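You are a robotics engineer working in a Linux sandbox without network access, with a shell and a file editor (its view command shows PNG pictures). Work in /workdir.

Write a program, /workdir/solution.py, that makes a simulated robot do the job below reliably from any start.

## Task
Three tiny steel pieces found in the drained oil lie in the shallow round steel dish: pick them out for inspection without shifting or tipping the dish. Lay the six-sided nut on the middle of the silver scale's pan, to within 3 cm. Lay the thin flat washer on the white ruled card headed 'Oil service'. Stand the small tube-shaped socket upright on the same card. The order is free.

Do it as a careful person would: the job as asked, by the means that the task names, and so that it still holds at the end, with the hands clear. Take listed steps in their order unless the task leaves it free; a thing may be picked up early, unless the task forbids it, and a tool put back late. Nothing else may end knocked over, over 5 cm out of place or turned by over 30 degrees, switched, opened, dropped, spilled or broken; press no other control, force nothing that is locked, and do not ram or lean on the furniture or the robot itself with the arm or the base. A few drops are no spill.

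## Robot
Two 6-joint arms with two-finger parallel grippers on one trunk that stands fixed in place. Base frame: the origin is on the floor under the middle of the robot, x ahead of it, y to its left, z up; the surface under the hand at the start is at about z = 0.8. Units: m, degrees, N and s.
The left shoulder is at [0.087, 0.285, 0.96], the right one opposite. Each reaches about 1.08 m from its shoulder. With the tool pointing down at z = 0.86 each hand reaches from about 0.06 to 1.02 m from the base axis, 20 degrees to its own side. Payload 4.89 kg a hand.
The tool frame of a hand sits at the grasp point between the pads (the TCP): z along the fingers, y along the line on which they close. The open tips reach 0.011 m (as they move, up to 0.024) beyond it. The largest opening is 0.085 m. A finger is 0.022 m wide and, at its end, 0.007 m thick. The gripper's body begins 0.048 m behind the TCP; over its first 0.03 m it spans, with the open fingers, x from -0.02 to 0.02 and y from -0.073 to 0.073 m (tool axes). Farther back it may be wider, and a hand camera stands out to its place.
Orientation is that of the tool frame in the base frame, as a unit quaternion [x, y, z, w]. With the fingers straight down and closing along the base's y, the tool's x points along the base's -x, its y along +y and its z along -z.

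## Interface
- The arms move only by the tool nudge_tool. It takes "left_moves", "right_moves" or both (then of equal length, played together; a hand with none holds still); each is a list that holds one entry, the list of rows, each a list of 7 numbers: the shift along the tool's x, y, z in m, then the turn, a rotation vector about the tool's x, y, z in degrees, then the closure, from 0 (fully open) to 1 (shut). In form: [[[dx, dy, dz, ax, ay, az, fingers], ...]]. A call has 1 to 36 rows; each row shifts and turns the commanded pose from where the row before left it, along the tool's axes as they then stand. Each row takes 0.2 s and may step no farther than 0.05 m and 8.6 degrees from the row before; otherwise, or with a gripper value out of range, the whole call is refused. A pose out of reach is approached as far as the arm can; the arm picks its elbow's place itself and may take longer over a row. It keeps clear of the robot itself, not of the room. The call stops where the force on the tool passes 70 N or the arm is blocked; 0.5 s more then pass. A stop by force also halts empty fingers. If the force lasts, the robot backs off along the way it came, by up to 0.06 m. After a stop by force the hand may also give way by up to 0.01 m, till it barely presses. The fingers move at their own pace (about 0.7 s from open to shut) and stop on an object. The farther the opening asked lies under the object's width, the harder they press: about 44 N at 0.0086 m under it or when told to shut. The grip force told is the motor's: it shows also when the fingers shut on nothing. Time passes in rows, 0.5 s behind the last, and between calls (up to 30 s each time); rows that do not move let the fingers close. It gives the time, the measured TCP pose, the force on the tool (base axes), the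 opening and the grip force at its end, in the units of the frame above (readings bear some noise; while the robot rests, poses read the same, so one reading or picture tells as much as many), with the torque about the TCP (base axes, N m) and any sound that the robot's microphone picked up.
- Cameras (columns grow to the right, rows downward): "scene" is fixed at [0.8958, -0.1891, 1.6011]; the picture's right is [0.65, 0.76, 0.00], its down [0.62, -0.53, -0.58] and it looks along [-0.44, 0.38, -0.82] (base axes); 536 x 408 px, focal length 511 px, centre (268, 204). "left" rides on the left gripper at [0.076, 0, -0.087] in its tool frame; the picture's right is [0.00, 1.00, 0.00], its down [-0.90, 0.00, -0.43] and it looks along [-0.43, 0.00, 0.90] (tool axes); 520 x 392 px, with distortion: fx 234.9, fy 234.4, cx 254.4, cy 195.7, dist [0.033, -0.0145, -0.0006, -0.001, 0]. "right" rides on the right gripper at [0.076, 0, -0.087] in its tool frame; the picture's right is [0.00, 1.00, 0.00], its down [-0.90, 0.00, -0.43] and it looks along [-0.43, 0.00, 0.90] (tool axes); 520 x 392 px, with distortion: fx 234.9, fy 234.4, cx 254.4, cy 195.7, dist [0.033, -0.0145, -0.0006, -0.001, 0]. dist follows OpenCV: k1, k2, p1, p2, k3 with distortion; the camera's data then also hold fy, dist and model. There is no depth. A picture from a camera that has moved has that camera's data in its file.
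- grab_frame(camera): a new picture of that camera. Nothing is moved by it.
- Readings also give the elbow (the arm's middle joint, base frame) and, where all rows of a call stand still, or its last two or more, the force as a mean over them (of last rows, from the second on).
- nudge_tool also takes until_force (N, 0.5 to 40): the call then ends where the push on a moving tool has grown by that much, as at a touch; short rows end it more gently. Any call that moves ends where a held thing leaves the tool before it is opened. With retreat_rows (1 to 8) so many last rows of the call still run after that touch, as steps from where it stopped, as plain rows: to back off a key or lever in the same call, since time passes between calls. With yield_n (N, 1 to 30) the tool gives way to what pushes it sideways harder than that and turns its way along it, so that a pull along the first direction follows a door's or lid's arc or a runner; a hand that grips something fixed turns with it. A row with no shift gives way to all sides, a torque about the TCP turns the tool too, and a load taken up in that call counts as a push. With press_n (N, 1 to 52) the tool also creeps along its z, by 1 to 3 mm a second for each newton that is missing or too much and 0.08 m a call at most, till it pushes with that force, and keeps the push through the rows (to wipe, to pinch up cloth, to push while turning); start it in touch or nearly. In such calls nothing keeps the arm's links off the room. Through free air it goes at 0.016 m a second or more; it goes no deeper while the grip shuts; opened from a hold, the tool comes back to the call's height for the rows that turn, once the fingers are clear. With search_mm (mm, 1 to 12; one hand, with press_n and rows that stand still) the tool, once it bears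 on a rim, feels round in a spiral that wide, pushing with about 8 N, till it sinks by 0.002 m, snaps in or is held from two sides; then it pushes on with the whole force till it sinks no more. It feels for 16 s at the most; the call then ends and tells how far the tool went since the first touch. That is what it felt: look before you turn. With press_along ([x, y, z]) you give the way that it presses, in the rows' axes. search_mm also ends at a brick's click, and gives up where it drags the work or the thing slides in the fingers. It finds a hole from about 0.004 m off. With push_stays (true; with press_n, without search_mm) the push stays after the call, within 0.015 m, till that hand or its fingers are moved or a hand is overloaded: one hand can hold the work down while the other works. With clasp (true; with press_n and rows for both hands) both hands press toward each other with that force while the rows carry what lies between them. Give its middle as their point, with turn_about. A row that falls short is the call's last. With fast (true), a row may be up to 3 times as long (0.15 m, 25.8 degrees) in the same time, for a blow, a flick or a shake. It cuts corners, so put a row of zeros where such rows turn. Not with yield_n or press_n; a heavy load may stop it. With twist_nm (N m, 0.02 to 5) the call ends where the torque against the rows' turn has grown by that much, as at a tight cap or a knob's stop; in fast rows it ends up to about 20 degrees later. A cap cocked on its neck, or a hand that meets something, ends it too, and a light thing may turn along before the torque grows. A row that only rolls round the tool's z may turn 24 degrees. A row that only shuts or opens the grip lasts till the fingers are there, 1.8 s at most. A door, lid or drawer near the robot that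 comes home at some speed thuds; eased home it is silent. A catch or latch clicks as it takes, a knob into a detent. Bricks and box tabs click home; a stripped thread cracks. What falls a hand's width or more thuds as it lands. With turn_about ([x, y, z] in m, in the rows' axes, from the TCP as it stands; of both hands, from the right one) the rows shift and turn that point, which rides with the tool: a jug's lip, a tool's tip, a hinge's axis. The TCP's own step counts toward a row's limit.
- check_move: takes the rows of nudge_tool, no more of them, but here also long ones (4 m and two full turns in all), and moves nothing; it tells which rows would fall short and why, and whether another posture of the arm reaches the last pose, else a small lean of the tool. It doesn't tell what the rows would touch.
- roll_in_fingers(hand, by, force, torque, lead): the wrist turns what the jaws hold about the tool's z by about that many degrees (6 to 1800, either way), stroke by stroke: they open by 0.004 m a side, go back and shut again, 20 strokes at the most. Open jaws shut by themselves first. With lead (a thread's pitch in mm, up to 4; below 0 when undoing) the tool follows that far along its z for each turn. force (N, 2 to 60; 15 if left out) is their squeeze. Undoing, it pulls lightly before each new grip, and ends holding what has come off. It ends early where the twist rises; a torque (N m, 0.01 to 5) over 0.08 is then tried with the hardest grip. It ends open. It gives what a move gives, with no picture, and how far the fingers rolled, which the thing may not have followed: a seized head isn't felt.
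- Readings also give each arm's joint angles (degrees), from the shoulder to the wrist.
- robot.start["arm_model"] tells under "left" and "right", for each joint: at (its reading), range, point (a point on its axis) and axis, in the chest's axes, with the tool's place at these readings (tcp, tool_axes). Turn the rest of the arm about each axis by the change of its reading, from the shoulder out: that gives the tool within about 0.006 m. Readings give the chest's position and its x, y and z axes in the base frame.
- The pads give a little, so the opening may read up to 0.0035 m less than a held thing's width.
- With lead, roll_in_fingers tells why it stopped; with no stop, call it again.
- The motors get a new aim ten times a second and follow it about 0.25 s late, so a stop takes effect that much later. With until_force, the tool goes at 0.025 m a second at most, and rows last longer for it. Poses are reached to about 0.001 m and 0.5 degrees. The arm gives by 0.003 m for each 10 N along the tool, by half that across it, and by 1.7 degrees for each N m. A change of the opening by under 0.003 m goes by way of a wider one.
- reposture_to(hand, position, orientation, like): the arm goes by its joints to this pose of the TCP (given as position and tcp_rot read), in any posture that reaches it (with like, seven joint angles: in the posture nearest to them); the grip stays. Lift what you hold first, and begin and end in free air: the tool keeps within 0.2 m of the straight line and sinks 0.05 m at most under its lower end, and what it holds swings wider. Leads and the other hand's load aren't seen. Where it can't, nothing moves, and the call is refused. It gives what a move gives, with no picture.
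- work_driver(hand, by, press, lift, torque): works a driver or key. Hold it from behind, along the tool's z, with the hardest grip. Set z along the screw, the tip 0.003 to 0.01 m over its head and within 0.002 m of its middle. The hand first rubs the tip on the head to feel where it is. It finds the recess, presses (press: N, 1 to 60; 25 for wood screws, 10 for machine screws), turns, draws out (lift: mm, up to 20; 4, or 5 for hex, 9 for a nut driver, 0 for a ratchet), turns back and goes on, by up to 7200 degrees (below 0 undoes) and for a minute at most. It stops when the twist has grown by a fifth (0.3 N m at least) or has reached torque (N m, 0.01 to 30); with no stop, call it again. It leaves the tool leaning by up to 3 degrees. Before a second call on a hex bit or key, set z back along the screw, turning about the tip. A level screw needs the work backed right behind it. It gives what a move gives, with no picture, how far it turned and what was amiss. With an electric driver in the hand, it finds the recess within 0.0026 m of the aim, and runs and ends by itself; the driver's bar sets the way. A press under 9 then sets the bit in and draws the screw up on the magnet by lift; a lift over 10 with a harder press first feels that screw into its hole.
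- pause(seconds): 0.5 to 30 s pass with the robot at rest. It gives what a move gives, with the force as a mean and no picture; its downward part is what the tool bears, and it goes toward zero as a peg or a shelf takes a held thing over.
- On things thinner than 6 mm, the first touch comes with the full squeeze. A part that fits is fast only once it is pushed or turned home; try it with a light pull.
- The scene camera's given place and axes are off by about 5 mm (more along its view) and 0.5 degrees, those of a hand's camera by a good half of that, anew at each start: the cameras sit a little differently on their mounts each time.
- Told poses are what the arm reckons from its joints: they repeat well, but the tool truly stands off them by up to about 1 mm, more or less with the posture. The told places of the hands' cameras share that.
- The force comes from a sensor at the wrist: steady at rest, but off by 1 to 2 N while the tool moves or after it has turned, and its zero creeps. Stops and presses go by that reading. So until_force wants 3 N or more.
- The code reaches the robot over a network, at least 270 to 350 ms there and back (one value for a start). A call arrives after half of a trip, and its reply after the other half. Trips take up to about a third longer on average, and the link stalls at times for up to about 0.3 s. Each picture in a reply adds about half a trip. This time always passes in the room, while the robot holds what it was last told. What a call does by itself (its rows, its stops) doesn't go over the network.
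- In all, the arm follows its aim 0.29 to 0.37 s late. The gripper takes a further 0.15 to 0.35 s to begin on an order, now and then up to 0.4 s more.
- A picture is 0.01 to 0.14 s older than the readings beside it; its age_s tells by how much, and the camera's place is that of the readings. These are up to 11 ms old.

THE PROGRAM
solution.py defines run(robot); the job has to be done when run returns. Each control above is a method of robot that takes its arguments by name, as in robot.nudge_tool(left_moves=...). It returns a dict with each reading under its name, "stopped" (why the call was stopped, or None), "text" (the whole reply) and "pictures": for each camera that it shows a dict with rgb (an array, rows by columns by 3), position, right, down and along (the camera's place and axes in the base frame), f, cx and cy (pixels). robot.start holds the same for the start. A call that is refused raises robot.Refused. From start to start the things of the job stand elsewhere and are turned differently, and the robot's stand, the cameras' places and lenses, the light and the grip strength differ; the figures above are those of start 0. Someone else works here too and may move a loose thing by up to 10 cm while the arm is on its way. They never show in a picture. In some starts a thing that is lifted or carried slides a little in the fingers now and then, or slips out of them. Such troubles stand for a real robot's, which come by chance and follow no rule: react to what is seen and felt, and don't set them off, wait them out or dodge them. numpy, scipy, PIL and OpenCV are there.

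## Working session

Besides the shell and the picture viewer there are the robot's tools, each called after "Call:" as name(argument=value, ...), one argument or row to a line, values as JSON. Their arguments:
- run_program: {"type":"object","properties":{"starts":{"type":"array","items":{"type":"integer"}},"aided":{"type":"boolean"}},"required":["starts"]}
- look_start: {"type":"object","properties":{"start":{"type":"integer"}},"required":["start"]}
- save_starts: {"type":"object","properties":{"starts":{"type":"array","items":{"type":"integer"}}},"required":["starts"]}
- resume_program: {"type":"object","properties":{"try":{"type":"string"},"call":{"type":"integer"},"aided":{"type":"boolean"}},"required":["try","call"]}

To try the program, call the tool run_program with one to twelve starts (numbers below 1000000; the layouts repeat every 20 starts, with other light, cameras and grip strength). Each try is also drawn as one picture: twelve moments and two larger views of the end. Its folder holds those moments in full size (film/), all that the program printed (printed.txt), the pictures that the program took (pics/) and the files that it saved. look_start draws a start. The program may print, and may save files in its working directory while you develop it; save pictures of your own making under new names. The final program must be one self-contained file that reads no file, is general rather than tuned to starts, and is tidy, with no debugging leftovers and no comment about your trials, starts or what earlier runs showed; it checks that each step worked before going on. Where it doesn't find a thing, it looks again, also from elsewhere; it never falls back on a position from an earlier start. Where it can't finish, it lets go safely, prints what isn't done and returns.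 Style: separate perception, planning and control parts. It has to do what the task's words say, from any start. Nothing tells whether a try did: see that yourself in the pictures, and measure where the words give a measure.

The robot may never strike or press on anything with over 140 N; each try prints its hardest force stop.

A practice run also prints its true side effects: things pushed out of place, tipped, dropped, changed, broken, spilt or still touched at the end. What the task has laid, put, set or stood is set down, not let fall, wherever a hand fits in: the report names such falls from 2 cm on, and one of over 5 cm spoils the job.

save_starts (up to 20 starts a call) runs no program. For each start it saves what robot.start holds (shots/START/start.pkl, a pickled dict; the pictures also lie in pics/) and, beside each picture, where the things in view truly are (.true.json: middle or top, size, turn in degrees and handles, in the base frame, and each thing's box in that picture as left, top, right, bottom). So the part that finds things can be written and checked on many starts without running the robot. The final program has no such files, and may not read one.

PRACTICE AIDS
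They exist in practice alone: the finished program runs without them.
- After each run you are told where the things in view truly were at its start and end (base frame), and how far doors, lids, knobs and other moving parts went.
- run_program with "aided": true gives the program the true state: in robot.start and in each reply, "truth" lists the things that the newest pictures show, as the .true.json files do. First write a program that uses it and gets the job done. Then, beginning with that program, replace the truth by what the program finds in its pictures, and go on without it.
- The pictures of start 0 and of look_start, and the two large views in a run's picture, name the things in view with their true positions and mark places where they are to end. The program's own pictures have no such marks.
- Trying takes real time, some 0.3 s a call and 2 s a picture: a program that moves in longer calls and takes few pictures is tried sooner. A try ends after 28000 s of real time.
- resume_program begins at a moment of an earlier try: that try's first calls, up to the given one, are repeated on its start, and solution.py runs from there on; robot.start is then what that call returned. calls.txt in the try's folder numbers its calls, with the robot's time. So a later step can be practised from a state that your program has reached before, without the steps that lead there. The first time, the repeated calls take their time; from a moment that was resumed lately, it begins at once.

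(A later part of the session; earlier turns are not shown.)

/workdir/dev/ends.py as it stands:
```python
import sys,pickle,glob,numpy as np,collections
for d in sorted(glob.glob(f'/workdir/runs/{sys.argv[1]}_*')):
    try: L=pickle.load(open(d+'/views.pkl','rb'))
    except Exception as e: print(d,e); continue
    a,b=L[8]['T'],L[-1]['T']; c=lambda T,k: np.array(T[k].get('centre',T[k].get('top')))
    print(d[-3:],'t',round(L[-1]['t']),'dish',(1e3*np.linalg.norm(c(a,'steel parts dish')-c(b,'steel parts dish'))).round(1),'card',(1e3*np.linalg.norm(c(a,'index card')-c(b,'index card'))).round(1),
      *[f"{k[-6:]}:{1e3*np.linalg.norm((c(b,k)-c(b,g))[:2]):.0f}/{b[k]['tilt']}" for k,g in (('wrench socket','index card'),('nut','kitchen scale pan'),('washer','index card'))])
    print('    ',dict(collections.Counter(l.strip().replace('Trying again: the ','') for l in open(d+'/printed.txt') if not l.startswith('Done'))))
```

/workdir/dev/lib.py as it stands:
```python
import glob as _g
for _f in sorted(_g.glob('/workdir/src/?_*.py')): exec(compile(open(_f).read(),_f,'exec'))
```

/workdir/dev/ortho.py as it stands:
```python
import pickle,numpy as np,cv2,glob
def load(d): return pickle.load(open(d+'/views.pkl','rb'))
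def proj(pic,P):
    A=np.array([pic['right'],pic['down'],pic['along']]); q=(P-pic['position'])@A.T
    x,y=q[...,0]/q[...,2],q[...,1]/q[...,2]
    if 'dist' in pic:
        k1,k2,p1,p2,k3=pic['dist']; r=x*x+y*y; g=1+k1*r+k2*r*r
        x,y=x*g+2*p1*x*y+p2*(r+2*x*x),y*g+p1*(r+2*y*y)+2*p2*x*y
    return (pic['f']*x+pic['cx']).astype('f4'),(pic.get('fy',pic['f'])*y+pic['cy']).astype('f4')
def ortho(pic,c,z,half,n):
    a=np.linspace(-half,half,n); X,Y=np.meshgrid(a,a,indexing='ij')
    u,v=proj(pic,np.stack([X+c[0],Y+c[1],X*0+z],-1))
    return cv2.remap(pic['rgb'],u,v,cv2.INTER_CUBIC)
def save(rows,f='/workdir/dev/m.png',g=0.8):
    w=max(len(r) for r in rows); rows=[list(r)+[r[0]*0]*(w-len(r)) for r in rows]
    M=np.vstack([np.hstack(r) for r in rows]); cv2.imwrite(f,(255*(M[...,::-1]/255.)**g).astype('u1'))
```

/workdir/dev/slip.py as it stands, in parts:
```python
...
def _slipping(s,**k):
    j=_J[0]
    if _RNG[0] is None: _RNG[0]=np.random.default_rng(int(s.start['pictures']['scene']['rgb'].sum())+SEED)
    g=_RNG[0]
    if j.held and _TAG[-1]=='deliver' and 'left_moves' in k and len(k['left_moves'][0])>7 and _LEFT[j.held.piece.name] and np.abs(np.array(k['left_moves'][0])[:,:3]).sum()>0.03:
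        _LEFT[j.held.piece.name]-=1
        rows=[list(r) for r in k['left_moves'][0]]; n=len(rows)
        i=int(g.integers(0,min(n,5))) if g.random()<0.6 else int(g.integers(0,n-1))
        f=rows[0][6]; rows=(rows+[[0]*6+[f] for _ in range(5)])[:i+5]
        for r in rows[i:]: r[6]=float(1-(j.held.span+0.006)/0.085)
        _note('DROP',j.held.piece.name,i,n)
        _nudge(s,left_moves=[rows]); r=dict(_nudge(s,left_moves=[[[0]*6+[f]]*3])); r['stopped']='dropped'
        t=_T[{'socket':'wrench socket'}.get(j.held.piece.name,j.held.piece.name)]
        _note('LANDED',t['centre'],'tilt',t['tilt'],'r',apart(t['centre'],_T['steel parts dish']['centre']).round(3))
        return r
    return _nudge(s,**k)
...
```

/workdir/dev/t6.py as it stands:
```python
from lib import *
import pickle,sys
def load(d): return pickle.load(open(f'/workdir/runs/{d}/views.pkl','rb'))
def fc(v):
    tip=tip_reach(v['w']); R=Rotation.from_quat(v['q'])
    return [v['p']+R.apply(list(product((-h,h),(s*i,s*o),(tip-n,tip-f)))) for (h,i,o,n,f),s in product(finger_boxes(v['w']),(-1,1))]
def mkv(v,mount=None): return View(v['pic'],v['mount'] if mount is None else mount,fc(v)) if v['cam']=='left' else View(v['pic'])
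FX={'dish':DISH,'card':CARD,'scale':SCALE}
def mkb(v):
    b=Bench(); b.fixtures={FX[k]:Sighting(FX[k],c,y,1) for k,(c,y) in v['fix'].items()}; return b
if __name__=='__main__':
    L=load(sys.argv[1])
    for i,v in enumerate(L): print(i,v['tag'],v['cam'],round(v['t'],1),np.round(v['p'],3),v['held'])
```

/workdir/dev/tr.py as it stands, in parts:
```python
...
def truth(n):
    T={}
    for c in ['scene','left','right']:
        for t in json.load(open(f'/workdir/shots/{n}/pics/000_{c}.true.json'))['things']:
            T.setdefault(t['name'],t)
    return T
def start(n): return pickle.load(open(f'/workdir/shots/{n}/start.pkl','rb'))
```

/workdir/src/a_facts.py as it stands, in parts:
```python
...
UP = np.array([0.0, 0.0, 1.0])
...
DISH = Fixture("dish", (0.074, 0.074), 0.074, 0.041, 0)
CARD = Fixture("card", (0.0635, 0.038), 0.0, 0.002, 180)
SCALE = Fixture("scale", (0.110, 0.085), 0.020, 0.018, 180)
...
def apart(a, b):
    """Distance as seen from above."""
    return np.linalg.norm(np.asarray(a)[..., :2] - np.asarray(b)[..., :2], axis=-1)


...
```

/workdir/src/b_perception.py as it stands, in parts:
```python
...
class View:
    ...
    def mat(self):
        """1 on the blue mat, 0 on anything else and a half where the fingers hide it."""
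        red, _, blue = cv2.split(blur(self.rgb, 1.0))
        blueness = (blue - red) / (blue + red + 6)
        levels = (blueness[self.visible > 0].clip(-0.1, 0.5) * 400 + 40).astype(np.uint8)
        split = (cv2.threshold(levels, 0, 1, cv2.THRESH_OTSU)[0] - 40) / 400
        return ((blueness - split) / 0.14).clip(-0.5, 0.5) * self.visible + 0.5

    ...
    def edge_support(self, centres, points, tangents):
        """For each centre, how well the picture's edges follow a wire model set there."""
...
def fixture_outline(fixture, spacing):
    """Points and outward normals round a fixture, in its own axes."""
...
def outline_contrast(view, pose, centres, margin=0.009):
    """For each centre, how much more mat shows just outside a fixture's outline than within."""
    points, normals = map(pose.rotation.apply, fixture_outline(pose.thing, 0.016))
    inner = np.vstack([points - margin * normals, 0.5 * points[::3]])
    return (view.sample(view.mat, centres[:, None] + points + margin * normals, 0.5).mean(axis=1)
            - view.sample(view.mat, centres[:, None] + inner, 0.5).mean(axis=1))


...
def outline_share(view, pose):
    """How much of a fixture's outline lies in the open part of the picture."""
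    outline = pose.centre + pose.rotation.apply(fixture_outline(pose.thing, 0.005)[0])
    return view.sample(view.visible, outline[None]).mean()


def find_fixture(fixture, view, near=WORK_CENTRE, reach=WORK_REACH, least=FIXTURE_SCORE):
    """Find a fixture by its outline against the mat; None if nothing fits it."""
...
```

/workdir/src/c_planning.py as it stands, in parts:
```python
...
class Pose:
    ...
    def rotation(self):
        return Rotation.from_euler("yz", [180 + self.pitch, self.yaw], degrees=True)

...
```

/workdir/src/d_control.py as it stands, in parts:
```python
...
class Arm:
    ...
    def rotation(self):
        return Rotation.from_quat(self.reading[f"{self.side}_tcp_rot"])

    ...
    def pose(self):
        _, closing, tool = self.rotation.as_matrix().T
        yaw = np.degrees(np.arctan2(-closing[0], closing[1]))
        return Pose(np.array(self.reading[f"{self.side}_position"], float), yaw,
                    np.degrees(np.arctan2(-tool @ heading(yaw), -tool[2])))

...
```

Call:
run_program(
  starts=[21,22,24,25,27,28],
  aided=true,
)

```text
start 21: the program ran to its end; ended at 806 s after 374 calls; force stops 0; side effects: none; picture: runs/009_start21/film.png
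truly, at the start (base frame, m): nut middle [0.57, 0.025, 0.818], turned -90.0 degrees; kitchen scale pan top [0.828, 0.2, 0.818], turned -90.0 degrees; washer middle [0.59, 0.075, 0.815], turned -90.0 degrees; index card middle [0.488, 0.366, 0.801], turned 164.0 degrees; wrench socket middle [0.54, 0.065, 0.828], turned -90.0 degrees; steel parts dish middle [0.57, 0.05, 0.821], turned -90.0 degrees; short tape strip middle [0.737, -0.26, 0.868], turned -93.0 degrees; taped engine oil bottle middle [0.795, -0.233, 0.835], turned -93.0 degrees; long tape strip middle [0.788, -0.252, 0.868], turned -93.0 degrees; kinked tape strip middle [0.812, -0.262, 0.867], turned -93.0 degrees; oil type note middle [0.711, -0.334, 0.8], its own corners [[0.689, -0.286, 0.8], [0.688, -0.382, 0.802], [0.733, -0.383, 0.8], [0.734, -0.287, 0.8]], 100% lying open; long funnel middle [0.784, -0.358, 0.824], turned 118.0 degrees; kitchen scale tare button middle [0.724, 0.145, 0.819], slid to -0.0 (shut 0.0, open 0.002); oil bottle cap middle [0.907, -0.224, 0.835], turned -93.0 degrees; measuring jug middle [0.81, 0.42, 0.872], turned 110.0 degrees
truly, at the end (base frame, m): nut middle [0.827, 0.201, 0.822], turned 119.0 degrees; kitchen scale pan top [0.828, 0.2, 0.818], turned -90.0 degrees; index card middle [0.488, 0.366, 0.801], turned 164.0 degrees; wrench socket middle [0.467, 0.373, 0.816], turned -1.0 degrees; steel parts dish middle [0.57, 0.05, 0.821], turned -90.0 degrees; measuring jug middle [0.81, 0.42, 0.872], turned 110.0 degrees; kitchen scale tare button middle [0.724, 0.145, 0.819], slid to -0.0 (shut 0.0, open 0.002); kitchen scale middle [0.81, 0.2, 0.809], turned -90.0 degrees; oil type note middle [0.711, -0.334, 0.8], its own corners [[0.689, -0.286, 0.8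], [0.688, -0.382, 0.802], [0.733, -0.383, 0.8], [0.734, -0.287, 0.8]], 100% lying open; short tape strip middle [0.737, -0.26, 0.868], turned -93.0 degrees
truly, parts that move: kitchen scale tare button slides from 0 (shut) to 2 (open) mm: -0 at the start, -0 to -0 on the way, -0 at the end
Trying again: the socket slipped out of the fingers.
Trying again: the socket slipped out of the fingers.
Trying again: the socket slipped out of the fingers.
Trying again: the nut slipped out of the fingers.
Trying again: the nut slipped out of the fingers.
Trying again: the nut slipped out of the fingers.
Trying again: the washer slipped out of the fingers.
Trying again: the washer slipped out of the fingers.
Trying again: there is no room for the fingers round the washer.
Trying again: the washer slipped out of the fingers.
Trying again: the fingers met something over the washer.
Trying again: the fingers met something over the washer.
Trying again: the fingers met something over the washer.
Trying again: the fingers met something over the washer.
Trying again: the fingers met something over the washer.
Trying again: the fingers met something over the washer.
Trying again: the fingers met something over the washer.
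Trying again: the fingers met something over the washer.
Trying again: the fingers met something over the washer.
Trying again: the fingers met something over the washer.
Trying again: the fingers met something over the washer.
Done: the socket on the card.
Done: the nut on the scale.
Not done: the washer on the card.

start 22: the program ran to its end; ended at 1136 s after 464 calls; force stops 0; side effects: none; picture: runs/009_start22/film.png
truly, at the start (base frame, m): nut middle [0.467, 0.025, 0.818], turned -90.0 degrees; kitchen scale pan top [0.725, 0.2, 0.818], turned -90.0 degrees; washer middle [0.487, 0.075, 0.815], turned -90.0 degrees; index card middle [0.45, 0.256, 0.801], turned -15.0 degrees; wrench socket middle [0.437, 0.065, 0.828], turned -90.0 degrees; steel parts dish middle [0.467, 0.05, 0.821], turned -90.0 degrees; short tape strip middle [0.737, -0.26, 0.868], turned -93.0 degrees; long tape strip middle [0.788, -0.252, 0.868], turned -93.0 degrees; taped engine oil bottle middle [0.795, -0.233, 0.835], turned -93.0 degrees; kinked tape strip middle [0.812, -0.262, 0.867], turned -93.0 degrees; measuring jug middle [0.707, 0.42, 0.872], turned 110.0 degrees; oil type note middle [0.711, -0.334, 0.8], its own corners [[0.689, -0.286, 0.8], [0.688, -0.382, 0.802], [0.733, -0.383, 0.8], [0.734, -0.287, 0.8]], 100% lying open; kitchen scale tare button middle [0.621, 0.145, 0.819], slid to -0.0 (shut 0.0, open 0.002); long funnel middle [0.784, -0.358, 0.824], turned 118.0 degrees; kitchen scale middle [0.707, 0.2, 0.809], turned -90.0 degrees; oil bottle cap middle [0.907, -0.224, 0.835], turned -93.0 degrees
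truly, at the end (base frame, m): washer middle [0.478, 0.219, 0.803], turned -145.0 degrees; index card middle [0.453, 0.254, 0.801], turned -15.0 degrees; wrench socket middle [0.429, 0.258, 0.816], turned -105.0 degrees; steel parts dish middle [0.467, 0.05, 0.821], turned -90.0 degrees; measuring jug middle [0.707, 0.42, 0.872], turned 110.0 degrees; kitchen scale middle [0.707, 0.2, 0.809], turned -90.0 degrees; oil type note middle [0.711, -0.334, 0.8], its own corners [[0.689, -0.286, 0.8], [0.688, -0.382, 0.802], [0.733, -0.383, 0.8], [0.734, -0.287, 0.8]], 100% lying open; short tape strip middle [0.737, -0.26, 0.868], turned -93.0 degrees
truly, parts that move: kitchen scale tare button slides from 0 (shut) to 2 (open) mm: -0 at the start, -0 to -0 on the way, -0 at the end
Trying again: the socket slipped out of the fingers.
Trying again: the socket slipped out of the fingers.
Trying again: the socket slipped out of the fingers.
Trying again: the nut slipped out of the fingers.
Trying again: the nut slipped out of the fingers.
Trying again: the fingers did not get hold of the nut.
Trying again: the washer slipped out of the fingers.
Trying again: the washer slipped out of the fingers.
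Trying again: the washer slipped out of the fingers.
Trying again: the nut slipped out of the fingers.
Trying again: the fingers did not get hold of the washer.
Trying again: the washer is no longer where it was seen.
Trying again: the fingers did not get hold of the washer.
Trying again: the fingers did not get hold of the washer.
Trying again: the washer is no longer where it was seen.
Trying again: the fingers did not get hold of the washer.
Trying again: the fingers did not get hold of the washer.
Trying again: the fingers did not get hold of the washer.
Trying again: the fingers did not get hold of the washer.
Trying again: the washer is no longer where it was seen.
Trying again: the fingers did not get hold of the washer.
Trying again: the washer is no longer where it was seen.
Trying again: the fingers did not get hold of the washer.
Trying again: the fingers did not get hold of the washer.
Trying again: the fingers did not get hold of the washer.
Done: the socket on the card.
Done: the nut on the scale.
Not done: the washer on the card.

start 24: the program ran to its end; ended at 96 s after 62 calls; force stops 0; side effects: none; picture: runs/009_start24/film.png
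truly, at the start (base frame, m): nut middle [0.558, 0.025, 0.818], turned -90.0 degrees; kitchen scale pan top [0.816, 0.2, 0.818], turned -90.0 degrees; washer middle [0.578, 0.075, 0.815], turned -90.0 degrees; index card middle [0.513, 0.354, 0.801], turned 122.0 degrees; wrench socket middle [0.528, 0.065, 0.828], turned -90.0 degrees; steel parts dish middle [0.558, 0.05, 0.821], turned -90.0 degrees; short tape strip middle [0.687, -0.26, 0.868], turned -93.0 degrees; long tape strip middle [0.738, -0.252, 0.868], turned -93.0 degrees; taped engine oil bottle middle [0.745, -0.233, 0.835], turned -93.0 degrees; kitchen scale tare button middle [0.712, 0.145, 0.819], slid to -0.0 (shut 0.0, open 0.002); oil type note middle [0.661, -0.334, 0.8], its own corners [[0.639, -0.286, 0.8], [0.638, -0.382, 0.802], [0.683, -0.383, 0.8], [0.684, -0.287, 0.8]], 100% lying open; measuring jug middle [0.798, 0.42, 0.872], turned 110.0 degrees; oil bottle cap middle [0.857, -0.224, 0.835], turned -93.0 degrees; long funnel middle [0.734, -0.358, 0.824], turned 118.0 degrees
truly, at the end (base frame, m): nut middle [0.558, 0.025, 0.818], turned -90.0 degrees; kitchen scale pan top [0.816, 0.2, 0.818], turned -90.0 degrees; washer middle [0.578, 0.075, 0.815], turned -90.0 degrees; index card middle [0.513, 0.354, 0.801], turned 122.0 degrees; wrench socket middle [0.528, 0.065, 0.828], turned -90.0 degrees; steel parts dish middle [0.558, 0.05, 0.821], turned -90.0 degrees; measuring jug middle [0.798, 0.42, 0.872], turned 110.0 degrees; kitchen scale middle [0.798, 0.2, 0.809], turned -90.0 degrees; kitchen scale tare button middle [0.712, 0.145, 0.819], slid to -0.0 (shut 0.0, open 0.002); ink pad middle [1.08, 0.375, 0.808], turned -90.0 degrees; oily yellow rag middle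 [1.04, 0.19, 0.804], its own corners [[0.941, 0.276, 0.801], [0.962, 0.085, 0.803], [1.137, 0.114, 0.801], [1.117, 0.288, 0.801]], 94% lying open; rubber stamp middle [1.08, 0.49, 0.839], turned -10.0 degrees; oil type note middle [0.661, -0.334, 0.8], its own corners [[0.639, -0.286, 0.8], [0.638, -0.382, 0.802], [0.683, -0.383, 0.8], [0.684, -0.287, 0.8]], 100% lying open; long tape strip middle [0.738, -0.252, 0.868], turned -93.0 degrees
truly, parts that move: kitchen scale tare button slides from 0 (shut) to 2 (open) mm: -0 at the start, -0 to -0 on the way, -0 at the end
Stopped: the dish was not found.
Not done: the socket on the card.
Not done: the nut on the scale.
Not done: the washer on the card.

start 25: the program ran to its end; ended at 1323 s after 540 calls; force stops 0; side effects: none; picture: runs/009_start25/film.png
truly, at the start (base frame, m): nut middle [0.431, 0.025, 0.818], turned -90.0 degrees; kitchen scale pan top [0.689, 0.2, 0.818], turned -90.0 degrees; washer middle [0.451, 0.075, 0.815], turned -90.0 degrees; index card middle [0.447, 0.216, 0.801], turned -13.0 degrees; wrench socket middle [0.401, 0.065, 0.828], turned -90.0 degrees; steel parts dish middle [0.431, 0.05, 0.821], turned -90.0 degrees; short tape strip middle [0.737, -0.26, 0.868], turned -93.0 degrees; measuring jug middle [0.671, 0.42, 0.872], turned 110.0 degrees; long tape strip middle [0.788, -0.252, 0.868], turned -93.0 degrees; taped engine oil bottle middle [0.795, -0.233, 0.835], turned -93.0 degrees; kinked tape strip middle [0.812, -0.262, 0.867], turned -93.0 degrees; oil type note middle [0.711, -0.334, 0.8], its own corners [[0.689, -0.286, 0.8], [0.688, -0.382, 0.802], [0.733, -0.383, 0.8], [0.734, -0.287, 0.8]], 100% lying open; kitchen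 scale tare button middle [0.585, 0.145, 0.819], slid to -0.0 (shut 0.0, open 0.002); kitchen scale middle [0.671, 0.2, 0.809], turned -90.0 degrees; long funnel middle [0.784, -0.358, 0.824], turned 118.0 degrees; oil bottle cap middle [0.907, -0.224, 0.835], turned -93.0 degrees
truly, at the end (base frame, m): nut middle [0.689, 0.201, 0.822], turned -59.0 degrees; kitchen scale pan top [0.689, 0.2, 0.818], turned -90.0 degrees; washer middle [0.457, 0.081, 0.815], turned 118.0 degrees; index card middle [0.449, 0.211, 0.801], turned -12.0 degrees; wrench socket middle [0.448, 0.218, 0.816], turned -26.0 degrees; steel parts dish middle [0.431, 0.05, 0.821], turned -90.0 degrees; kitchen scale tare button middle [0.585, 0.145, 0.819], slid to -0.0 (shut 0.0, open 0.002); kitchen scale middle [0.671, 0.2, 0.809], turned -90.0 degrees; measuring jug middle [0.671, 0.42, 0.872], turned 110.0 degrees; oil type note middle [0.711, -0.334, 0.8], its own corners [[0.689, -0.286, 0.8], [0.688, -0.382, 0.802], [0.733, -0.383, 0.8], [0.734, -0.287, 0.8]], 100% lying open; short tape strip middle [0.737, -0.26, 0.868], turned -93.0 degrees
truly, parts that move: kitchen scale tare button slides from 0 (shut) to 2 (open) mm: -0 at the start, -0 to -0 on the way, -0 at the end
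Trying again: the socket slipped out of the fingers.
Trying again: the socket slipped out of the fingers.
Trying again: the socket slipped out of the fingers.
Trying again: the nut slipped out of the fingers.
Trying again: the nut slipped out of the fingers.
Trying again: the fingers did not get hold of the nut.
Trying again: the washer slipped out of the fingers.
Trying again: the fingers did not get hold of the washer.
Trying again: the fingers did not get hold of the washer.
Trying again: the nut slipped out of the fingers.
Trying again: the fingers did not get hold of the washer.
Trying again: the fingers did not get hold of the washer.
Trying again: the fingers did not get hold of the washer.
Trying again: the fingers did not get hold of the washer.
Trying again: the fingers did not get hold of the washer.
Trying again: the fingers did not get hold of the washer.
Trying again: the fingers did not get hold of the washer.
Trying again: the fingers did not get hold of the washer.
Trying again: the fingers did not get hold of the washer.
Trying again: the fingers did not get hold of the washer.
Trying again: the fingers did not get hold of the washer.
Trying again: the fingers did not get hold of the washer.
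Trying again: the fingers did not get hold of the washer.
Trying again: the fingers did not get hold of the washer.
Trying again: the fingers did not get hold of the washer.
Done: the socket on the card.
Done: the nut on the scale.
Not done: the washer on the card.

start 27: the program ran to its end; ended at 870 s after 418 calls; force stops 0; side effects: none; picture: runs/009_start27/film.png
truly, at the start (base frame, m): nut middle [0.495, 0.075, 0.818], turned -90.0 degrees; kitchen scale pan top [0.753, 0.25, 0.818], turned -90.0 degrees; washer middle [0.515, 0.125, 0.815], turned -90.0 degrees; index card middle [0.459, 0.343, 0.801], turned 169.0 degrees; wrench socket middle [0.465, 0.115, 0.828], turned -90.0 degrees; steel parts dish middle [0.495, 0.1, 0.821], turned -90.0 degrees; short tape strip middle [0.737, -0.21, 0.868], turned -93.0 degrees; measuring jug middle [0.735, 0.47, 0.872], turned 110.0 degrees; kitchen scale tare button middle [0.649, 0.195, 0.819], slid to -0.0 (shut 0.0, open 0.002); taped engine oil bottle middle [0.795, -0.183, 0.835], turned -93.0 degrees; long tape strip middle [0.788, -0.202, 0.868], turned -93.0 degrees; kinked tape strip middle [0.812, -0.212, 0.867], turned -93.0 degrees; oil type note middle [0.711, -0.284, 0.8], its own corners [[0.689, -0.236, 0.8], [0.688, -0.332, 0.802], [0.733, -0.333, 0.8], [0.734, -0.237, 0.8]], 100% lying open; kitchen scale middle [0.735, 0.25, 0.809], turned -90.0 degrees; long funnel middle [0.784, -0.308, 0.824], turned 118.0 degrees; oil bottle cap middle [0.907, -0.174, 0.835], turned -93.0 degrees
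truly, at the end (base frame, m): nut middle [0.753, 0.25, 0.822], turned -120.0 degrees; kitchen scale pan top [0.753, 0.25, 0.818], turned -90.0 degrees; washer middle [0.481, 0.339, 0.804], turned -110.0 degrees; index card middle [0.459, 0.342, 0.801], turned 170.0 degrees; steel parts dish middle [0.495, 0.099, 0.821], turned -90.0 degrees; measuring jug middle [0.735, 0.47, 0.872], turned 110.0 degrees; kitchen scale tare button middle [0.649, 0.195, 0.819], slid to -0.0 (shut 0.0, open 0.002); kitchen scale middle [0.735, 0.25, 0.809], turned -90.0 degrees; oil type note middle [0.711, -0.284, 0.8], its own corners [[0.689, -0.236, 0.8], [0.688, -0.332, 0.802], [0.733, -0.333, 0.8], [0.734, -0.237, 0.8]], 100% lying open
truly, parts that move: kitchen scale tare button slides from 0 (shut) to 2 (open) mm: -0 at the start, -0 to -0 on the way, -0 at the end
Trying again: the socket slipped out of the fingers.
Trying again: the socket slipped out of the fingers.
Trying again: the fingers met something over the socket.
Trying again: the nut slipped out of the fingers.
Trying again: the washer slipped out of the fingers.
Trying again: the washer slipped out of the fingers.
Trying again: the washer slipped out of the fingers.
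Trying again: the fingers met something over the socket.
Trying again: the fingers met something over the socket.
Trying again: the fingers met something over the socket.
Trying again: the fingers met something over the socket.
Trying again: the fingers met something over the socket.
Trying again: the fingers met something over the socket.
Trying again: the fingers met something over the socket.
Trying again: the fingers met something over the socket.
Trying again: the fingers met something over the socket.
Trying again: the fingers met something over the socket.
Trying again: the fingers met something over the socket.
Trying again: the fingers met something over the socket.
Trying again: the fingers met something over the socket.
Trying again: the fingers met something over the socket.
Trying again: the fingers met something over the socket.
Not done: the socket on the card.
Done: the nut on the scale.
Done: the washer on the card.

start 28: the program ran to its end; ended at 760 s after 328 calls; force stops 0; side effects: none; picture: runs/009_start28/film.png
truly, at the start (base frame, m): nut middle [0.53, -0.084, 0.818], turned -90.0 degrees; kitchen scale pan top [0.788, 0.091, 0.818], turned -90.0 degrees; washer middle [0.55, -0.034, 0.815], turned -90.0 degrees; index card middle [0.545, 0.134, 0.801], turned 105.0 degrees; wrench socket middle [0.5, -0.044, 0.828], turned -90.0 degrees; steel parts dish middle [0.53, -0.059, 0.821], turned -90.0 degrees; short tape strip middle [0.737, -0.26, 0.868], turned -93.0 degrees; long tape strip middle [0.788, -0.252, 0.868], turned -93.0 degrees; measuring jug middle [0.77, 0.311, 0.872], turned 110.0 degrees; taped engine oil bottle middle [0.795, -0.233, 0.835], turned -93.0 degrees; kinked tape strip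 middle [0.812, -0.262, 0.867], turned -93.0 degrees; kitchen scale tare button middle [0.684, 0.036, 0.819], slid to -0.0 (shut 0.0, open 0.002); oil type note middle [0.711, -0.334, 0.8], its own corners [[0.689, -0.286, 0.8], [0.688, -0.382, 0.802], [0.733, -0.383, 0.8], [0.734, -0.287, 0.8]], 100% lying open; kitchen scale middle [0.77, 0.091, 0.809], turned -90.0 degrees; long funnel middle [0.784, -0.358, 0.824], turned 118.0 degrees
truly, at the end (base frame, m): nut middle [0.788, 0.091, 0.822], turned 27.0 degrees; kitchen scale pan top [0.788, 0.091, 0.818], turned -90.0 degrees; washer middle [0.551, 0.114, 0.803], turned -91.0 degrees; index card middle [0.546, 0.131, 0.801], turned 105.0 degrees; wrench socket middle [0.54, 0.153, 0.816], turned -94.0 degrees; steel parts dish middle [0.53, -0.059, 0.821], turned -90.0 degrees; kitchen scale tare button middle [0.684, 0.036, 0.819], slid to -0.0 (shut 0.0, open 0.002); measuring jug middle [0.77, 0.311, 0.872], turned 110.0 degrees; kitchen scale middle [0.77, 0.091, 0.809], turned -90.0 degrees; oil type note middle [0.711, -0.334, 0.8], its own corners [[0.689, -0.286, 0.8], [0.688, -0.382, 0.802], [0.733, -0.383, 0.8], [0.734, -0.287, 0.8]], 100% lying open; short tape strip middle [0.737, -0.26, 0.868], turned -93.0 degrees
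truly, parts that move: kitchen scale tare button slides from 0 (shut) to 2 (open) mm: -0 at the start, -0 to -0 on the way, -0 at the end
Trying again: the socket slipped out of the fingers.
Trying again: the socket slipped out of the fingers.
Trying again: the socket slipped out of the fingers.
Trying again: the nut slipped out of the fingers.
Trying again: the nut slipped out of the fingers.
Trying again: the nut slipped out of the fingers.
Trying again: the washer slipped out of the fingers.
Trying again: the fingers did not get hold of the washer.
Trying again: the fingers did not get hold of the washer.
Trying again: the washer slipped out of the fingers.
Trying again: the washer slipped out of the fingers.
Done: the socket on the card.
Done: the nut on the scale.
Done: the washer on the card.
```

```bash
cd /workdir; python dev/ends.py 009; grep LANDED runs/009*/log.txt | cut -c15-
```

```text
t21 t 800 dish 0.0 card 0.0 socket:22/0 nut:1/0 washer:250/180
     {'socket slipped out of the fingers.': 3, 'nut slipped out of the fingers.': 3, 'washer slipped out of the fingers.': 3, 'Trying again: there is no room for the fingers round the washer.': 1, 'fingers met something over the washer.': 11, 'Not done: the washer on the card.': 1}
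t22 t 1130 dish 0.0 card 3.6 socket:24/0 nut:0/0 washer:43/0
     {'socket slipped out of the fingers.': 3, 'nut slipped out of the fingers.': 3, 'fingers did not get hold of the nut.': 1, 'washer slipped out of the fingers.': 3, 'fingers did not get hold of the washer.': 11, 'washer is no longer where it was seen.': 4, 'Not done: the washer on the card.': 1}
t24 t 94 dish 0.0 card 0.0 socket:289/0 nut:312/0 washer:286/0
     {'Stopped: the dish was not found.': 1, 'Not done: the socket on the card.': 1, 'Not done: the nut on the scale.': 1, 'Not done: the washer on the card.': 1}
t25 t 1316 dish 0.0 card 5.4 socket:7/0 nut:1/0 washer:130/180
     {'socket slipped out of the fingers.': 3, 'nut slipped out of the fingers.': 3, 'fingers did not get hold of the nut.': 1, 'washer slipped out of the fingers.': 1, 'fingers did not get hold of the washer.': 17, 'Not done: the washer on the card.': 1}
t27 t 864 dish 1.0 card 1.0 socket:178/10 nut:0/0 washer:22/0
     {'socket slipped out of the fingers.': 2, 'fingers met something over the socket.': 16, 'nut slipped out of the fingers.': 1, 'washer slipped out of the fingers.': 3, 'Not done: the socket on the card.': 1}
t28 t 754 dish 0.0 card 3.2 socket:23/0 nut:0/0 washer:18/0
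     {'socket slipped out of the fingers.': 3, 'nut slipped out of the fingers.': 3, 'washer slipped out of the fingers.': 3, 'fingers did not get hold of the washer.': 2}
21/log.txt:  58.7 LANDED [0.54, 0.065, 0.828] tilt 0 r 0.034
21/log.txt:  94.5 LANDED [0.54, 0.065, 0.828] tilt 0 r 0.034
21/log.txt: 130.6 LANDED [0.557, 0.094, 0.821] tilt 90 r 0.046
21/log.txt: 166.2 LANDED [0.593, 0.046, 0.818] tilt 0 r 0.023
21/log.txt: 203.3 LANDED [0.685, 0.117, 0.808] tilt 90 r 0.133
21/log.txt: 250.5 LANDED [0.692, 0.112, 0.808] tilt 90 r 0.137
21/log.txt: 287.6 LANDED [0.59, 0.075, 0.815] tilt 0 r 0.032
21/log.txt: 321.2 LANDED [0.577, 0.097, 0.815] tilt 0 r 0.048
21/log.txt: 531.4 LANDED [0.569, 0.129, 0.801] tilt 180 r 0.079
22/log.txt:  66.2 LANDED [0.448, 0.058, 0.821] tilt 90 r 0.021
22/log.txt: 105.1 LANDED [0.443, 0.063, 0.821] tilt 90 r 0.027
22/log.txt: 145.7 LANDED [0.444, 0.063, 0.821] tilt 90 r 0.026
22/log.txt: 184.8 LANDED [0.493, 0.042, 0.818] tilt 0 r 0.027
22/log.txt: 221.3 LANDED [0.512, 0.056, 0.818] tilt 0 r 0.045
22/log.txt: 296.3 LANDED [0.48, 0.161, 0.801] tilt 0 r 0.112
22/log.txt: 338.9 LANDED [0.48, 0.161, 0.801] tilt 0 r 0.112
22/log.txt: 376.9 LANDED [0.474, 0.221, 0.804] tilt 0 r 0.171
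22/log.txt: 476.2 LANDED [0.516, 0.056, 0.818] tilt 0 r 0.049
25/log.txt: 106.9 LANDED [0.401, 0.065, 0.828] tilt 0 r 0.034
25/log.txt: 144.6 LANDED [0.405, 0.089, 0.828] tilt 0 r 0.047
25/log.txt: 184.7 LANDED [0.404, 0.088, 0.828] tilt 0 r 0.047
25/log.txt: 219.2 LANDED [0.464, 0.051, 0.818] tilt 0 r 0.033
25/log.txt: 255.3 LANDED [0.48, 0.064, 0.818] tilt 0 r 0.051
25/log.txt: 330.1 LANDED [0.457, 0.081, 0.815] tilt 180 r 0.04
25/log.txt: 515.6 LANDED [0.477, 0.062, 0.818] tilt 0 r 0.048
27/log.txt:  59.3 LANDED [0.465, 0.116, 0.828] tilt 0 r 0.034
27/log.txt:  96.5 LANDED [0.458, 0.162, 0.856] tilt 0 r 0.072
27/log.txt: 186.3 LANDED [0.748, 0.25, 0.822] tilt 0 r 0.294
27/log.txt: 344.1 LANDED [0.516, 0.125, 0.815] tilt 0 r 0.033
27/log.txt: 378.9 LANDED [0.495, 0.241, 0.801] tilt 0 r 0.141
27/log.txt: 418.1 LANDED [0.485, 0.315, 0.804] tilt 0 r 0.215
28/log.txt:  60.2 LANDED [0.5, -0.035, 0.821] tilt 90 r 0.038
28/log.txt: 110.5 LANDED [0.502, -0.03, 0.821] tilt 90 r 0.04
28/log.txt: 149.8 LANDED [0.532, -0.016, 0.821] tilt 90 r 0.043
28/log.txt: 191.7 LANDED [0.53, -0.084, 0.818] tilt 0 r 0.025
28/log.txt: 229.5 LANDED [0.529, -0.084, 0.818] tilt 0 r 0.025
28/log.txt: 265.8 LANDED [0.641, -0.008, 0.804] tilt 0 r 0.122
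28/log.txt: 303.8 LANDED [0.55, 0.085, 0.804] tilt 0 r 0.145
28/log.txt: 633.0 LANDED [0.55, 0.086, 0.803] tilt 0 r 0.146
28/log.txt: 669.1 LANDED [0.55, 0.1, 0.803] tilt 0 r 0.16
```

```bash
cd /workdir/dev; cat > t7.py <<'E'
from t6 import *
from ortho import save
for d in ('009_start24','009_start25'):
  L=load(d)
  for i,v in enumerate(L[:11]):
    w=mkv(v); c=np.array(v['T']['steel parts dish']['centre'])
    a=find_fixture(DISH,w,least=-1); b=find_fixture(DISH,w,c,0.02,least=-1)
    print(i,v['cam'],v['p'].round(2),a and (a.centre[:2].round(3),round(a.score,2)),b and (b.centre[:2].round(3),round(b.score,2),outline_contrast(w,b,b.centre[None],0.004).round(2),round(outline_share(w,b),2)))
L=load('009_start24'); M=load('009_start25')
V=[L[2],L[4],M[4]]
save([[mkv(v).rgb[:392,:520] for v in V],[np.dstack([mkv(v).mat[:392,:520]*255]*3) for v in V]])
E
python t7.py
```

```text
0 scene [0.42 0.37 1.03] (array([0.56 , 0.054]), 0.66) (array([0.56 , 0.054]), 0.66, array([0.57], dtype=float32), np.float32(1.0))
1 left [0.81 0.21 1.03] (array([0.798, 0.414]), 0.27) None
2 scene [0.81 0.21 1.03] (array([0.561, 0.055]), 0.66) (array([0.561, 0.055]), 0.66, array([0.57], dtype=float32), np.float32(1.0))
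3 left [0.57 0.05 1.03] (array([0.558, 0.047]), 0.6) (array([0.558, 0.047]), 0.6, array([0.44], dtype=float32), np.float32(1.0))
4 left [0.63 0.12 1.03] (array([0.563, 0.049]), 0.57) (array([0.563, 0.049]), 0.57, array([0.43], dtype=float32), np.float32(1.0))
5 left [0.57 0.05 1.03] (array([0.558, 0.048]), 0.6) (array([0.558, 0.048]), 0.6, array([0.45], dtype=float32), np.float32(1.0))
6 left [0.5  0.32 1.03] (array([0.564, 0.048]), 0.59) (array([0.564, 0.048]), 0.59, array([0.52], dtype=float32), np.float32(0.77))
7 left [0.57 0.05 1.03] (array([0.558, 0.047]), 0.6) (array([0.558, 0.047]), 0.6, array([0.46], dtype=float32), np.float32(1.0))
8 left [ 0.5  -0.08  1.03] (array([0.56 , 0.048]), 0.62) (array([0.56 , 0.048]), 0.62, array([0.51], dtype=float32), np.float32(0.89))
9 left [0.57 0.05 1.03] (array([0.558, 0.048]), 0.61) (array([0.558, 0.048]), 0.61, array([0.46], dtype=float32), np.float32(1.0))
10 left [ 0.75 -0.06  1.03] (array([ 1.035, -0.132]), 0.37) None
0 scene [0.47 0.4  1.09] (array([0.426, 0.046]), 0.77) (array([0.426, 0.046]), 0.77, array([0.74], dtype=float32), np.float32(1.0))
1 left [0.67 0.19 1.03] (array([0.671, 0.41 ]), 0.27) None
2 scene [0.67 0.19 1.03] (array([0.426, 0.046]), 0.78) (array([0.426, 0.046]), 0.78, array([0.73], dtype=float32), np.float32(1.0))
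3 left [0.44 0.05 1.03] (array([0.432, 0.048]), 0.63) (array([0.432, 0.048]), 0.63, array([0.55], dtype=float32), np.float32(1.0))
4 left [0.63 0.12 1.03] (array([0.684, 0.391]), 0.29) None
5 left [0.5  0.32 1.03] (array([0.668, 0.417]), 0.31) (array([0.433, 0.049]), 0.38, array([0.33], dtype=float32), np.float32(0.52))
6 left [ 0.5  -0.08  1.03] (array([0.434, 0.051]), 0.63) (array([0.434, 0.051]), 0.63, array([0.51], dtype=float32), np.float32(1.0))
7 left [0.44 0.05 1.03] (array([0.433, 0.048]), 0.65) (array([0.433, 0.048]), 0.65, array([0.56], dtype=float32), np.float32(1.0))
8 left [ 0.75 -0.06  1.03] (array([ 1.064, -0.114]), 0.31) None
9 left [0.78 0.32 1.03] (array([0.684, 0.421]), 0.32) None
10 scene [0.78 0.32 1.03] (array([0.426, 0.046]), 0.76) (array([0.426, 0.046]), 0.76, array([0.73], dtype=float32), np.float32(1.0))
```

View /workdir/dev/m.png

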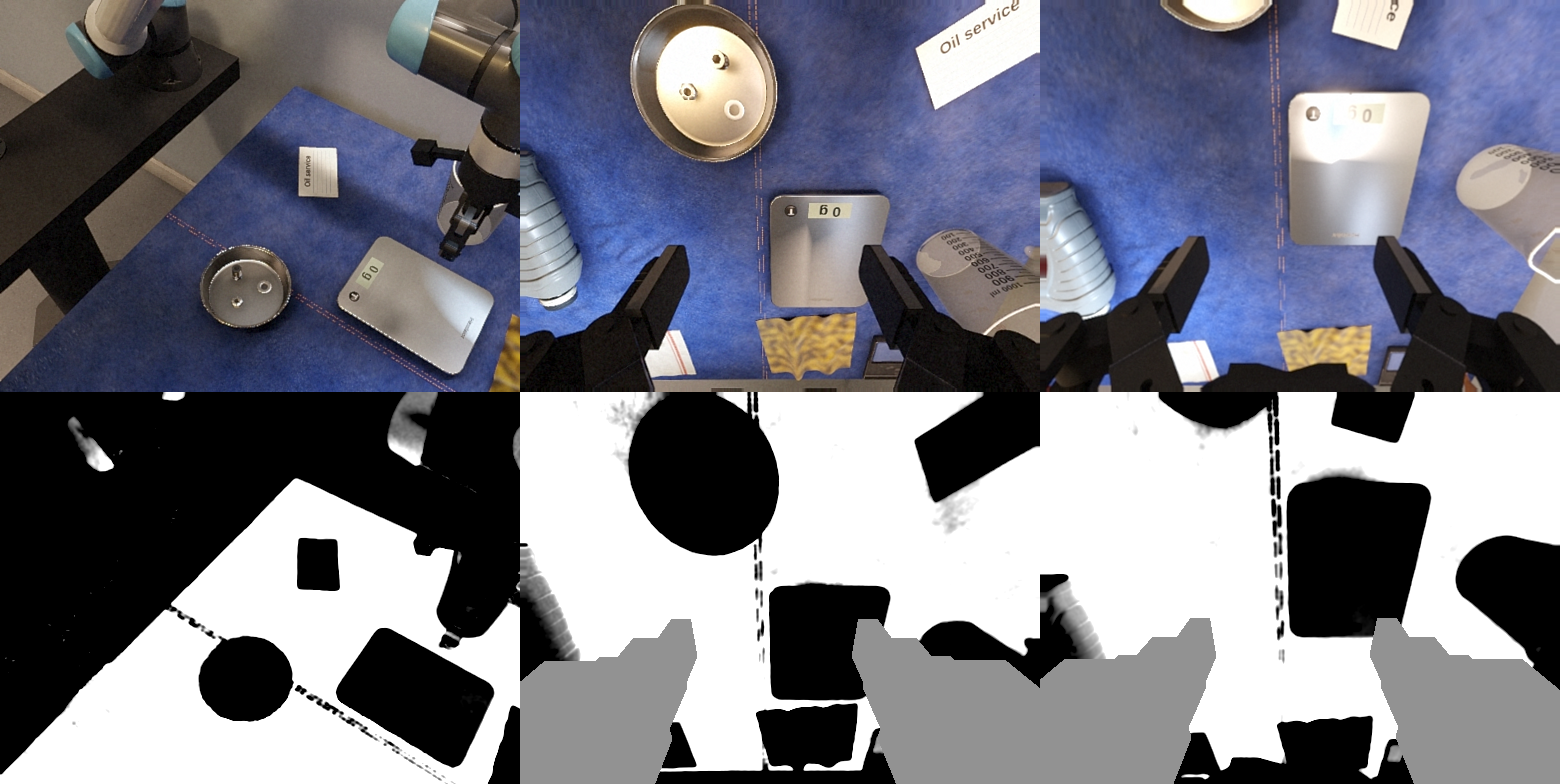

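Call:
save_starts(
  starts=[1000,1001,1002,1003,1004,1005,1006,1007,1008,1009,1010,1011,1012,1013,1014,1015,1016,1017,1018,1019],
)

```text
shots/1000: start.pkl, pics/000_scene.true.json, pics/000_right.true.json, pics/000_left.true.json
shots/1001: start.pkl, pics/000_scene.true.json, pics/000_right.true.json, pics/000_left.true.json
shots/1002: start.pkl, pics/000_scene.true.json, pics/000_right.true.json, pics/000_left.true.json
shots/1003: start.pkl, pics/000_scene.true.json, pics/000_right.true.json, pics/000_left.true.json
shots/1004: start.pkl, pics/000_scene.true.json, pics/000_right.true.json, pics/000_left.true.json
shots/1005: start.pkl, pics/000_scene.true.json, pics/000_right.true.json, pics/000_left.true.json
shots/1006: start.pkl, pics/000_scene.true.json, pics/000_right.true.json, pics/000_left.true.json
shots/1007: start.pkl, pics/000_scene.true.json, pics/000_right.true.json, pics/000_left.true.json
shots/1008: start.pkl, pics/000_scene.true.json, pics/000_right.true.json, pics/000_left.true.json
shots/1009: start.pkl, pics/000_scene.true.json, pics/000_right.true.json, pics/000_left.true.json
shots/1010: start.pkl, pics/000_scene.true.json, pics/000_right.true.json, pics/000_left.true.json
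shots/1011: start.pkl, pics/000_scene.true.json, pics/000_right.true.json, pics/000_left.true.json
shots/1012: start.pkl, pics/000_scene.true.json, pics/000_right.true.json, pics/000_left.true.json
shots/1013: start.pkl, pics/000_scene.true.json, pics/000_right.true.json, pics/000_left.true.json
shots/1014: start.pkl, pics/000_scene.true.json, pics/000_right.true.json, pics/000_left.true.json
shots/1015: start.pkl, pics/000_scene.true.json, pics/000_right.true.json, pics/000_left.true.json
shots/1016: start.pkl, pics/000_scene.true.json, pics/000_right.true.json, pics/000_left.true.json
shots/1017: start.pkl, pics/000_scene.true.json, pics/000_right.true.json, pics/000_left.true.json
shots/1018: start.pkl, pics/000_scene.true.json, pics/000_right.true.json, pics/000_left.true.json
shots/1019: start.pkl, pics/000_scene.true.json, pics/000_right.true.json, pics/000_left.true.json
```

Call:
save_starts(
  starts=[1020,1021,1022,1023,1024,1025,1026,1027,1028,1029,1030,1031,1032,1033,1034,1035,1036,1037,1038,1039],
)

```text
shots/1020: start.pkl, pics/000_scene.true.json, pics/000_right.true.json, pics/000_left.true.json
shots/1021: start.pkl, pics/000_scene.true.json, pics/000_right.true.json, pics/000_left.true.json
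shots/1022: start.pkl, pics/000_scene.true.json, pics/000_right.true.json, pics/000_left.true.json
shots/1023: start.pkl, pics/000_scene.true.json, pics/000_right.true.json, pics/000_left.true.json
shots/1024: start.pkl, pics/000_scene.true.json, pics/000_right.true.json, pics/000_left.true.json
shots/1025: start.pkl, pics/000_scene.true.json, pics/000_right.true.json, pics/000_left.true.json
shots/1026: start.pkl, pics/000_scene.true.json, pics/000_right.true.json, pics/000_left.true.json
shots/1027: start.pkl, pics/000_scene.true.json, pics/000_right.true.json, pics/000_left.true.json
shots/1028: start.pkl, pics/000_scene.true.json, pics/000_right.true.json, pics/000_left.true.json
shots/1029: start.pkl, pics/000_scene.true.json, pics/000_right.true.json, pics/000_left.true.json
shots/1030: start.pkl, pics/000_scene.true.json, pics/000_right.true.json, pics/000_left.true.json
shots/1031: start.pkl, pics/000_scene.true.json, pics/000_right.true.json, pics/000_left.true.json
shots/1032: start.pkl, pics/000_scene.true.json, pics/000_right.true.json, pics/000_left.true.json
shots/1033: start.pkl, pics/000_scene.true.json, pics/000_right.true.json, pics/000_left.true.json
shots/1034: start.pkl, pics/000_scene.true.json, pics/000_right.true.json, pics/000_left.true.json
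shots/1035: start.pkl, pics/000_scene.true.json, pics/000_right.true.json, pics/000_left.true.json
shots/1036: start.pkl, pics/000_scene.true.json, pics/000_right.true.json, pics/000_left.true.json
shots/1037: start.pkl, pics/000_scene.true.json, pics/000_right.true.json, pics/000_left.true.json
shots/1038: start.pkl, pics/000_scene.true.json, pics/000_right.true.json, pics/000_left.true.json
shots/1039: start.pkl, pics/000_scene.true.json, pics/000_right.true.json, pics/000_left.true.json
```

```bash
cd /workdir/dev; cat tr.py; nproc; ls ../shots/1000/pics
```

```text
import json,pickle,glob
def truth(n):
    T={}
    for c in ['scene','left','right']:
        for t in json.load(open(f'/workdir/shots/{n}/pics/000_{c}.true.json'))['things']:
            T.setdefault(t['name'],t)
    return T
def start(n): return pickle.load(open(f'/workdir/shots/{n}/start.pkl','rb'))
2
000_left.json
000_left.png
000_left.true.json
000_right.json
000_right.png
000_right.true.json
000_scene.json
000_scene.png
000_scene.true.json
```

```bash
cd /workdir/dev; cat > t10.py <<'E'
from t6 import *
from tr import truth,start
import glob,os,multiprocessing as mp
cv2.setNumThreads(1)
N={DISH:'steel parts dish',CARD:'index card',SCALE:'kitchen scale'}
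def items():
    for n in sorted(map(int,os.listdir('../shots'))):
        for cam in ('left','right','scene'): yield ('s',n,cam)
    for d in sorted(glob.glob('../runs/00[689]*')): yield ('r',os.path.basename(d),0)
def views(it):
    if it[0]=='s':
        s=start(it[1]); c=it[2]; v=dict(pic=s['pictures'][c],cam='scene' if c=='scene' else 'left',mount=np.zeros(6),T=truth(it[1]))
        if c!='scene': v.update(p=np.array(s[c+'_position']),q=s[c+'_tcp_rot'],w=0.085)
        return [v]
    L=load(it[1]); return [dict(v,T=L[9]['T']) for v in L[:8] if v['cam']=='left' and v['p'][2]>1.02]
def one(it):
  out=[]
  for v in views(it):
    w=mkv(v)
    def sc(s):
        if s is None: return None
        P,Nn=map(s.rotation.apply,fixture_outline(s.thing,0.005))
        return [outline_share(w,s),w.edge_support(s.centre[None],P,np.cross(UP,Nn))[0]]+[outline_contrast(w,s,s.centre[None],m)[0] for m in (0.004,0.007,0.009,0.012)]+list(s.centre[:2])
    for f,k in N.items():
        if k not in v['T']: continue
        c=np.array(v['T'][k]['centre']); t=find_fixture(f,w,c,0.03,least=-9)
        fs=[find_fixture(f,w,np.array(v['T'][o]['centre']),0.08,least=-9) for o in ('measuring jug','kitchen scale','index card','steel parts dish','oil type note','oily yellow rag') if o!=k and o in v['T']]
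        out.append((it,v['cam'],f.name,sc(t),[sc(x) for x in fs if x and apart(x.centre,c)>0.05]))
  return out
if __name__=='__main__':
    with mp.Pool(2) as p: R=sum(p.map(one,list(items())),[])
    pickle.dump(R,open('fx.pkl','wb'))
E
time python t10.py; cat > t11.py <<'E'
import pickle,numpy as np
np.set_printoptions(precision=2,suppress=True,linewidth=150)
R=pickle.load(open('fx.pkl','rb'))
for cam in ('left','scene'):
 for f in ('dish','card','scale'):
  T=np.array([r[3] for r in R if r[1]==cam and r[2]==f and r[3] and r[3][0]>0.93]); F=np.array([x for r in R if r[1]==cam and r[2]==f for x in r[4]])
  print(cam,f,len(T),'edge',np.percentile(T[:,1],[0,5,50]),'false',np.percentile(F[:,1],[95,100]))
  for j,m in enumerate((4,7,9,12)):
    s=lambda X:0.6*(X[:,1]+X[:,2+j])/np.maximum(X[:,0],.5)
    print('   ',m,np.percentile(s(T),[0,2,10,50]),'false',np.percentile(s(F),[95,99,100]),F[s(F).argmax()][[0,1,6,7]])
E
python t11.py
```

```text
left dish 88 edge [0.42 0.49 0.56] false [0.19 0.31]
    4 [0.53 0.56 0.6  0.72] false [0.43 0.5  0.67] [0.5  0.18 0.72 0.21]
    7 [0.6  0.62 0.69 0.85] false [0.49 0.54 0.67] [0.5  0.18 0.72 0.21]
    9 [0.6  0.65 0.72 0.87] false [0.51 0.57 0.69] [0.5  0.18 0.72 0.21]
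    12 [0.62 0.66 0.74 0.9 ] false [0.56 0.62 0.73] [0.5  0.18 0.72 0.21]
left card 81 edge [0.65 0.68 0.79] false [0.36 0.44]
    4 [0.69 0.82 0.91 1.03] false [0.64 0.77 0.88] [0.49 0.29 0.7  0.08]
    7 [0.9  0.95 0.99 1.07] false [0.67 0.78 0.88] [0.49 0.29 0.7  0.08]
    9 [0.94 0.94 0.99 1.07] false [0.7  0.78 0.88] [0.49 0.29 0.7  0.08]
    12 [0.9  0.93 0.97 1.06] false [0.7  0.8  0.91] [0.6  0.31 0.71 0.13]
left scale 17 edge [0.51 0.54 0.63] false [0.27 0.37]
    4 [0.75 0.75 0.8  0.89] false [0.57 0.64 0.76] [0.55 0.25 1.03 0.18]
    7 [0.83 0.83 0.84 0.89] false [0.61 0.68 0.76] [0.64 0.24 1.06 0.21]
    9 [0.79 0.81 0.86 0.9 ] false [0.61 0.7  0.79] [0.64 0.24 1.06 0.21]
    12 [0.89 0.89 0.9  0.94] false [0.64 0.71 0.79] [0.64 0.24 1.06 0.21]
scene dish 60 edge [0.4  0.44 0.5 ] false [0.43 0.67]
    4 [0.5  0.53 0.59 0.67] false [0.47 0.64 0.72] [1.   0.59 0.73 0.41]
    7 [0.56 0.6  0.68 0.8 ] false [0.54 0.69 0.74] [1.   0.59 0.73 0.41]
    9 [0.58 0.61 0.7  0.84] false [0.56 0.7  0.75] [1.   0.59 0.73 0.41]
    12 [0.58 0.61 0.71 0.87] false [0.58 0.69 0.75] [1.   0.59 0.73 0.41]
scene card 60 edge [0.47 0.67 0.76] false [0.35 0.44]
    4 [0.61 0.63 0.69 0.8 ] false [0.48 0.52 0.59] [ 0.6   0.19  0.63 -0.25]
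    7 [0.7  0.72 0.79 0.96] false [0.5  0.56 0.62] [ 0.46  0.14  0.67 -0.26]
    9 [0.7  0.76 0.83 1.01] false [0.51 0.59 0.63] [ 0.46  0.14  0.67 -0.26]
    12 [0.7  0.8  0.87 1.04] false [0.52 0.62 0.65] [ 0.46  0.14  0.67 -0.26]
scene scale 46 edge [0.4  0.46 0.66] false [0.25 0.38]
    4 [0.64 0.79 0.84 0.96] false [0.59 0.73 0.79] [ 0.5   0.23  0.74 -0.28]
    7 [0.65 0.8  0.87 0.98] false [0.61 0.77 0.84] [ 0.5   0.23  0.74 -0.28]
    9 [0.63 0.78 0.88 0.99] false [0.62 0.79 0.85] [ 0.5   0.23  0.74 -0.28]
    12 [0.61 0.74 0.88 0.98] false [0.62 0.83 0.85] [ 0.5   0.23  0.74 -0.28]
real	1m2.402s
user	1m36.700s
sys	0m1.383s
```

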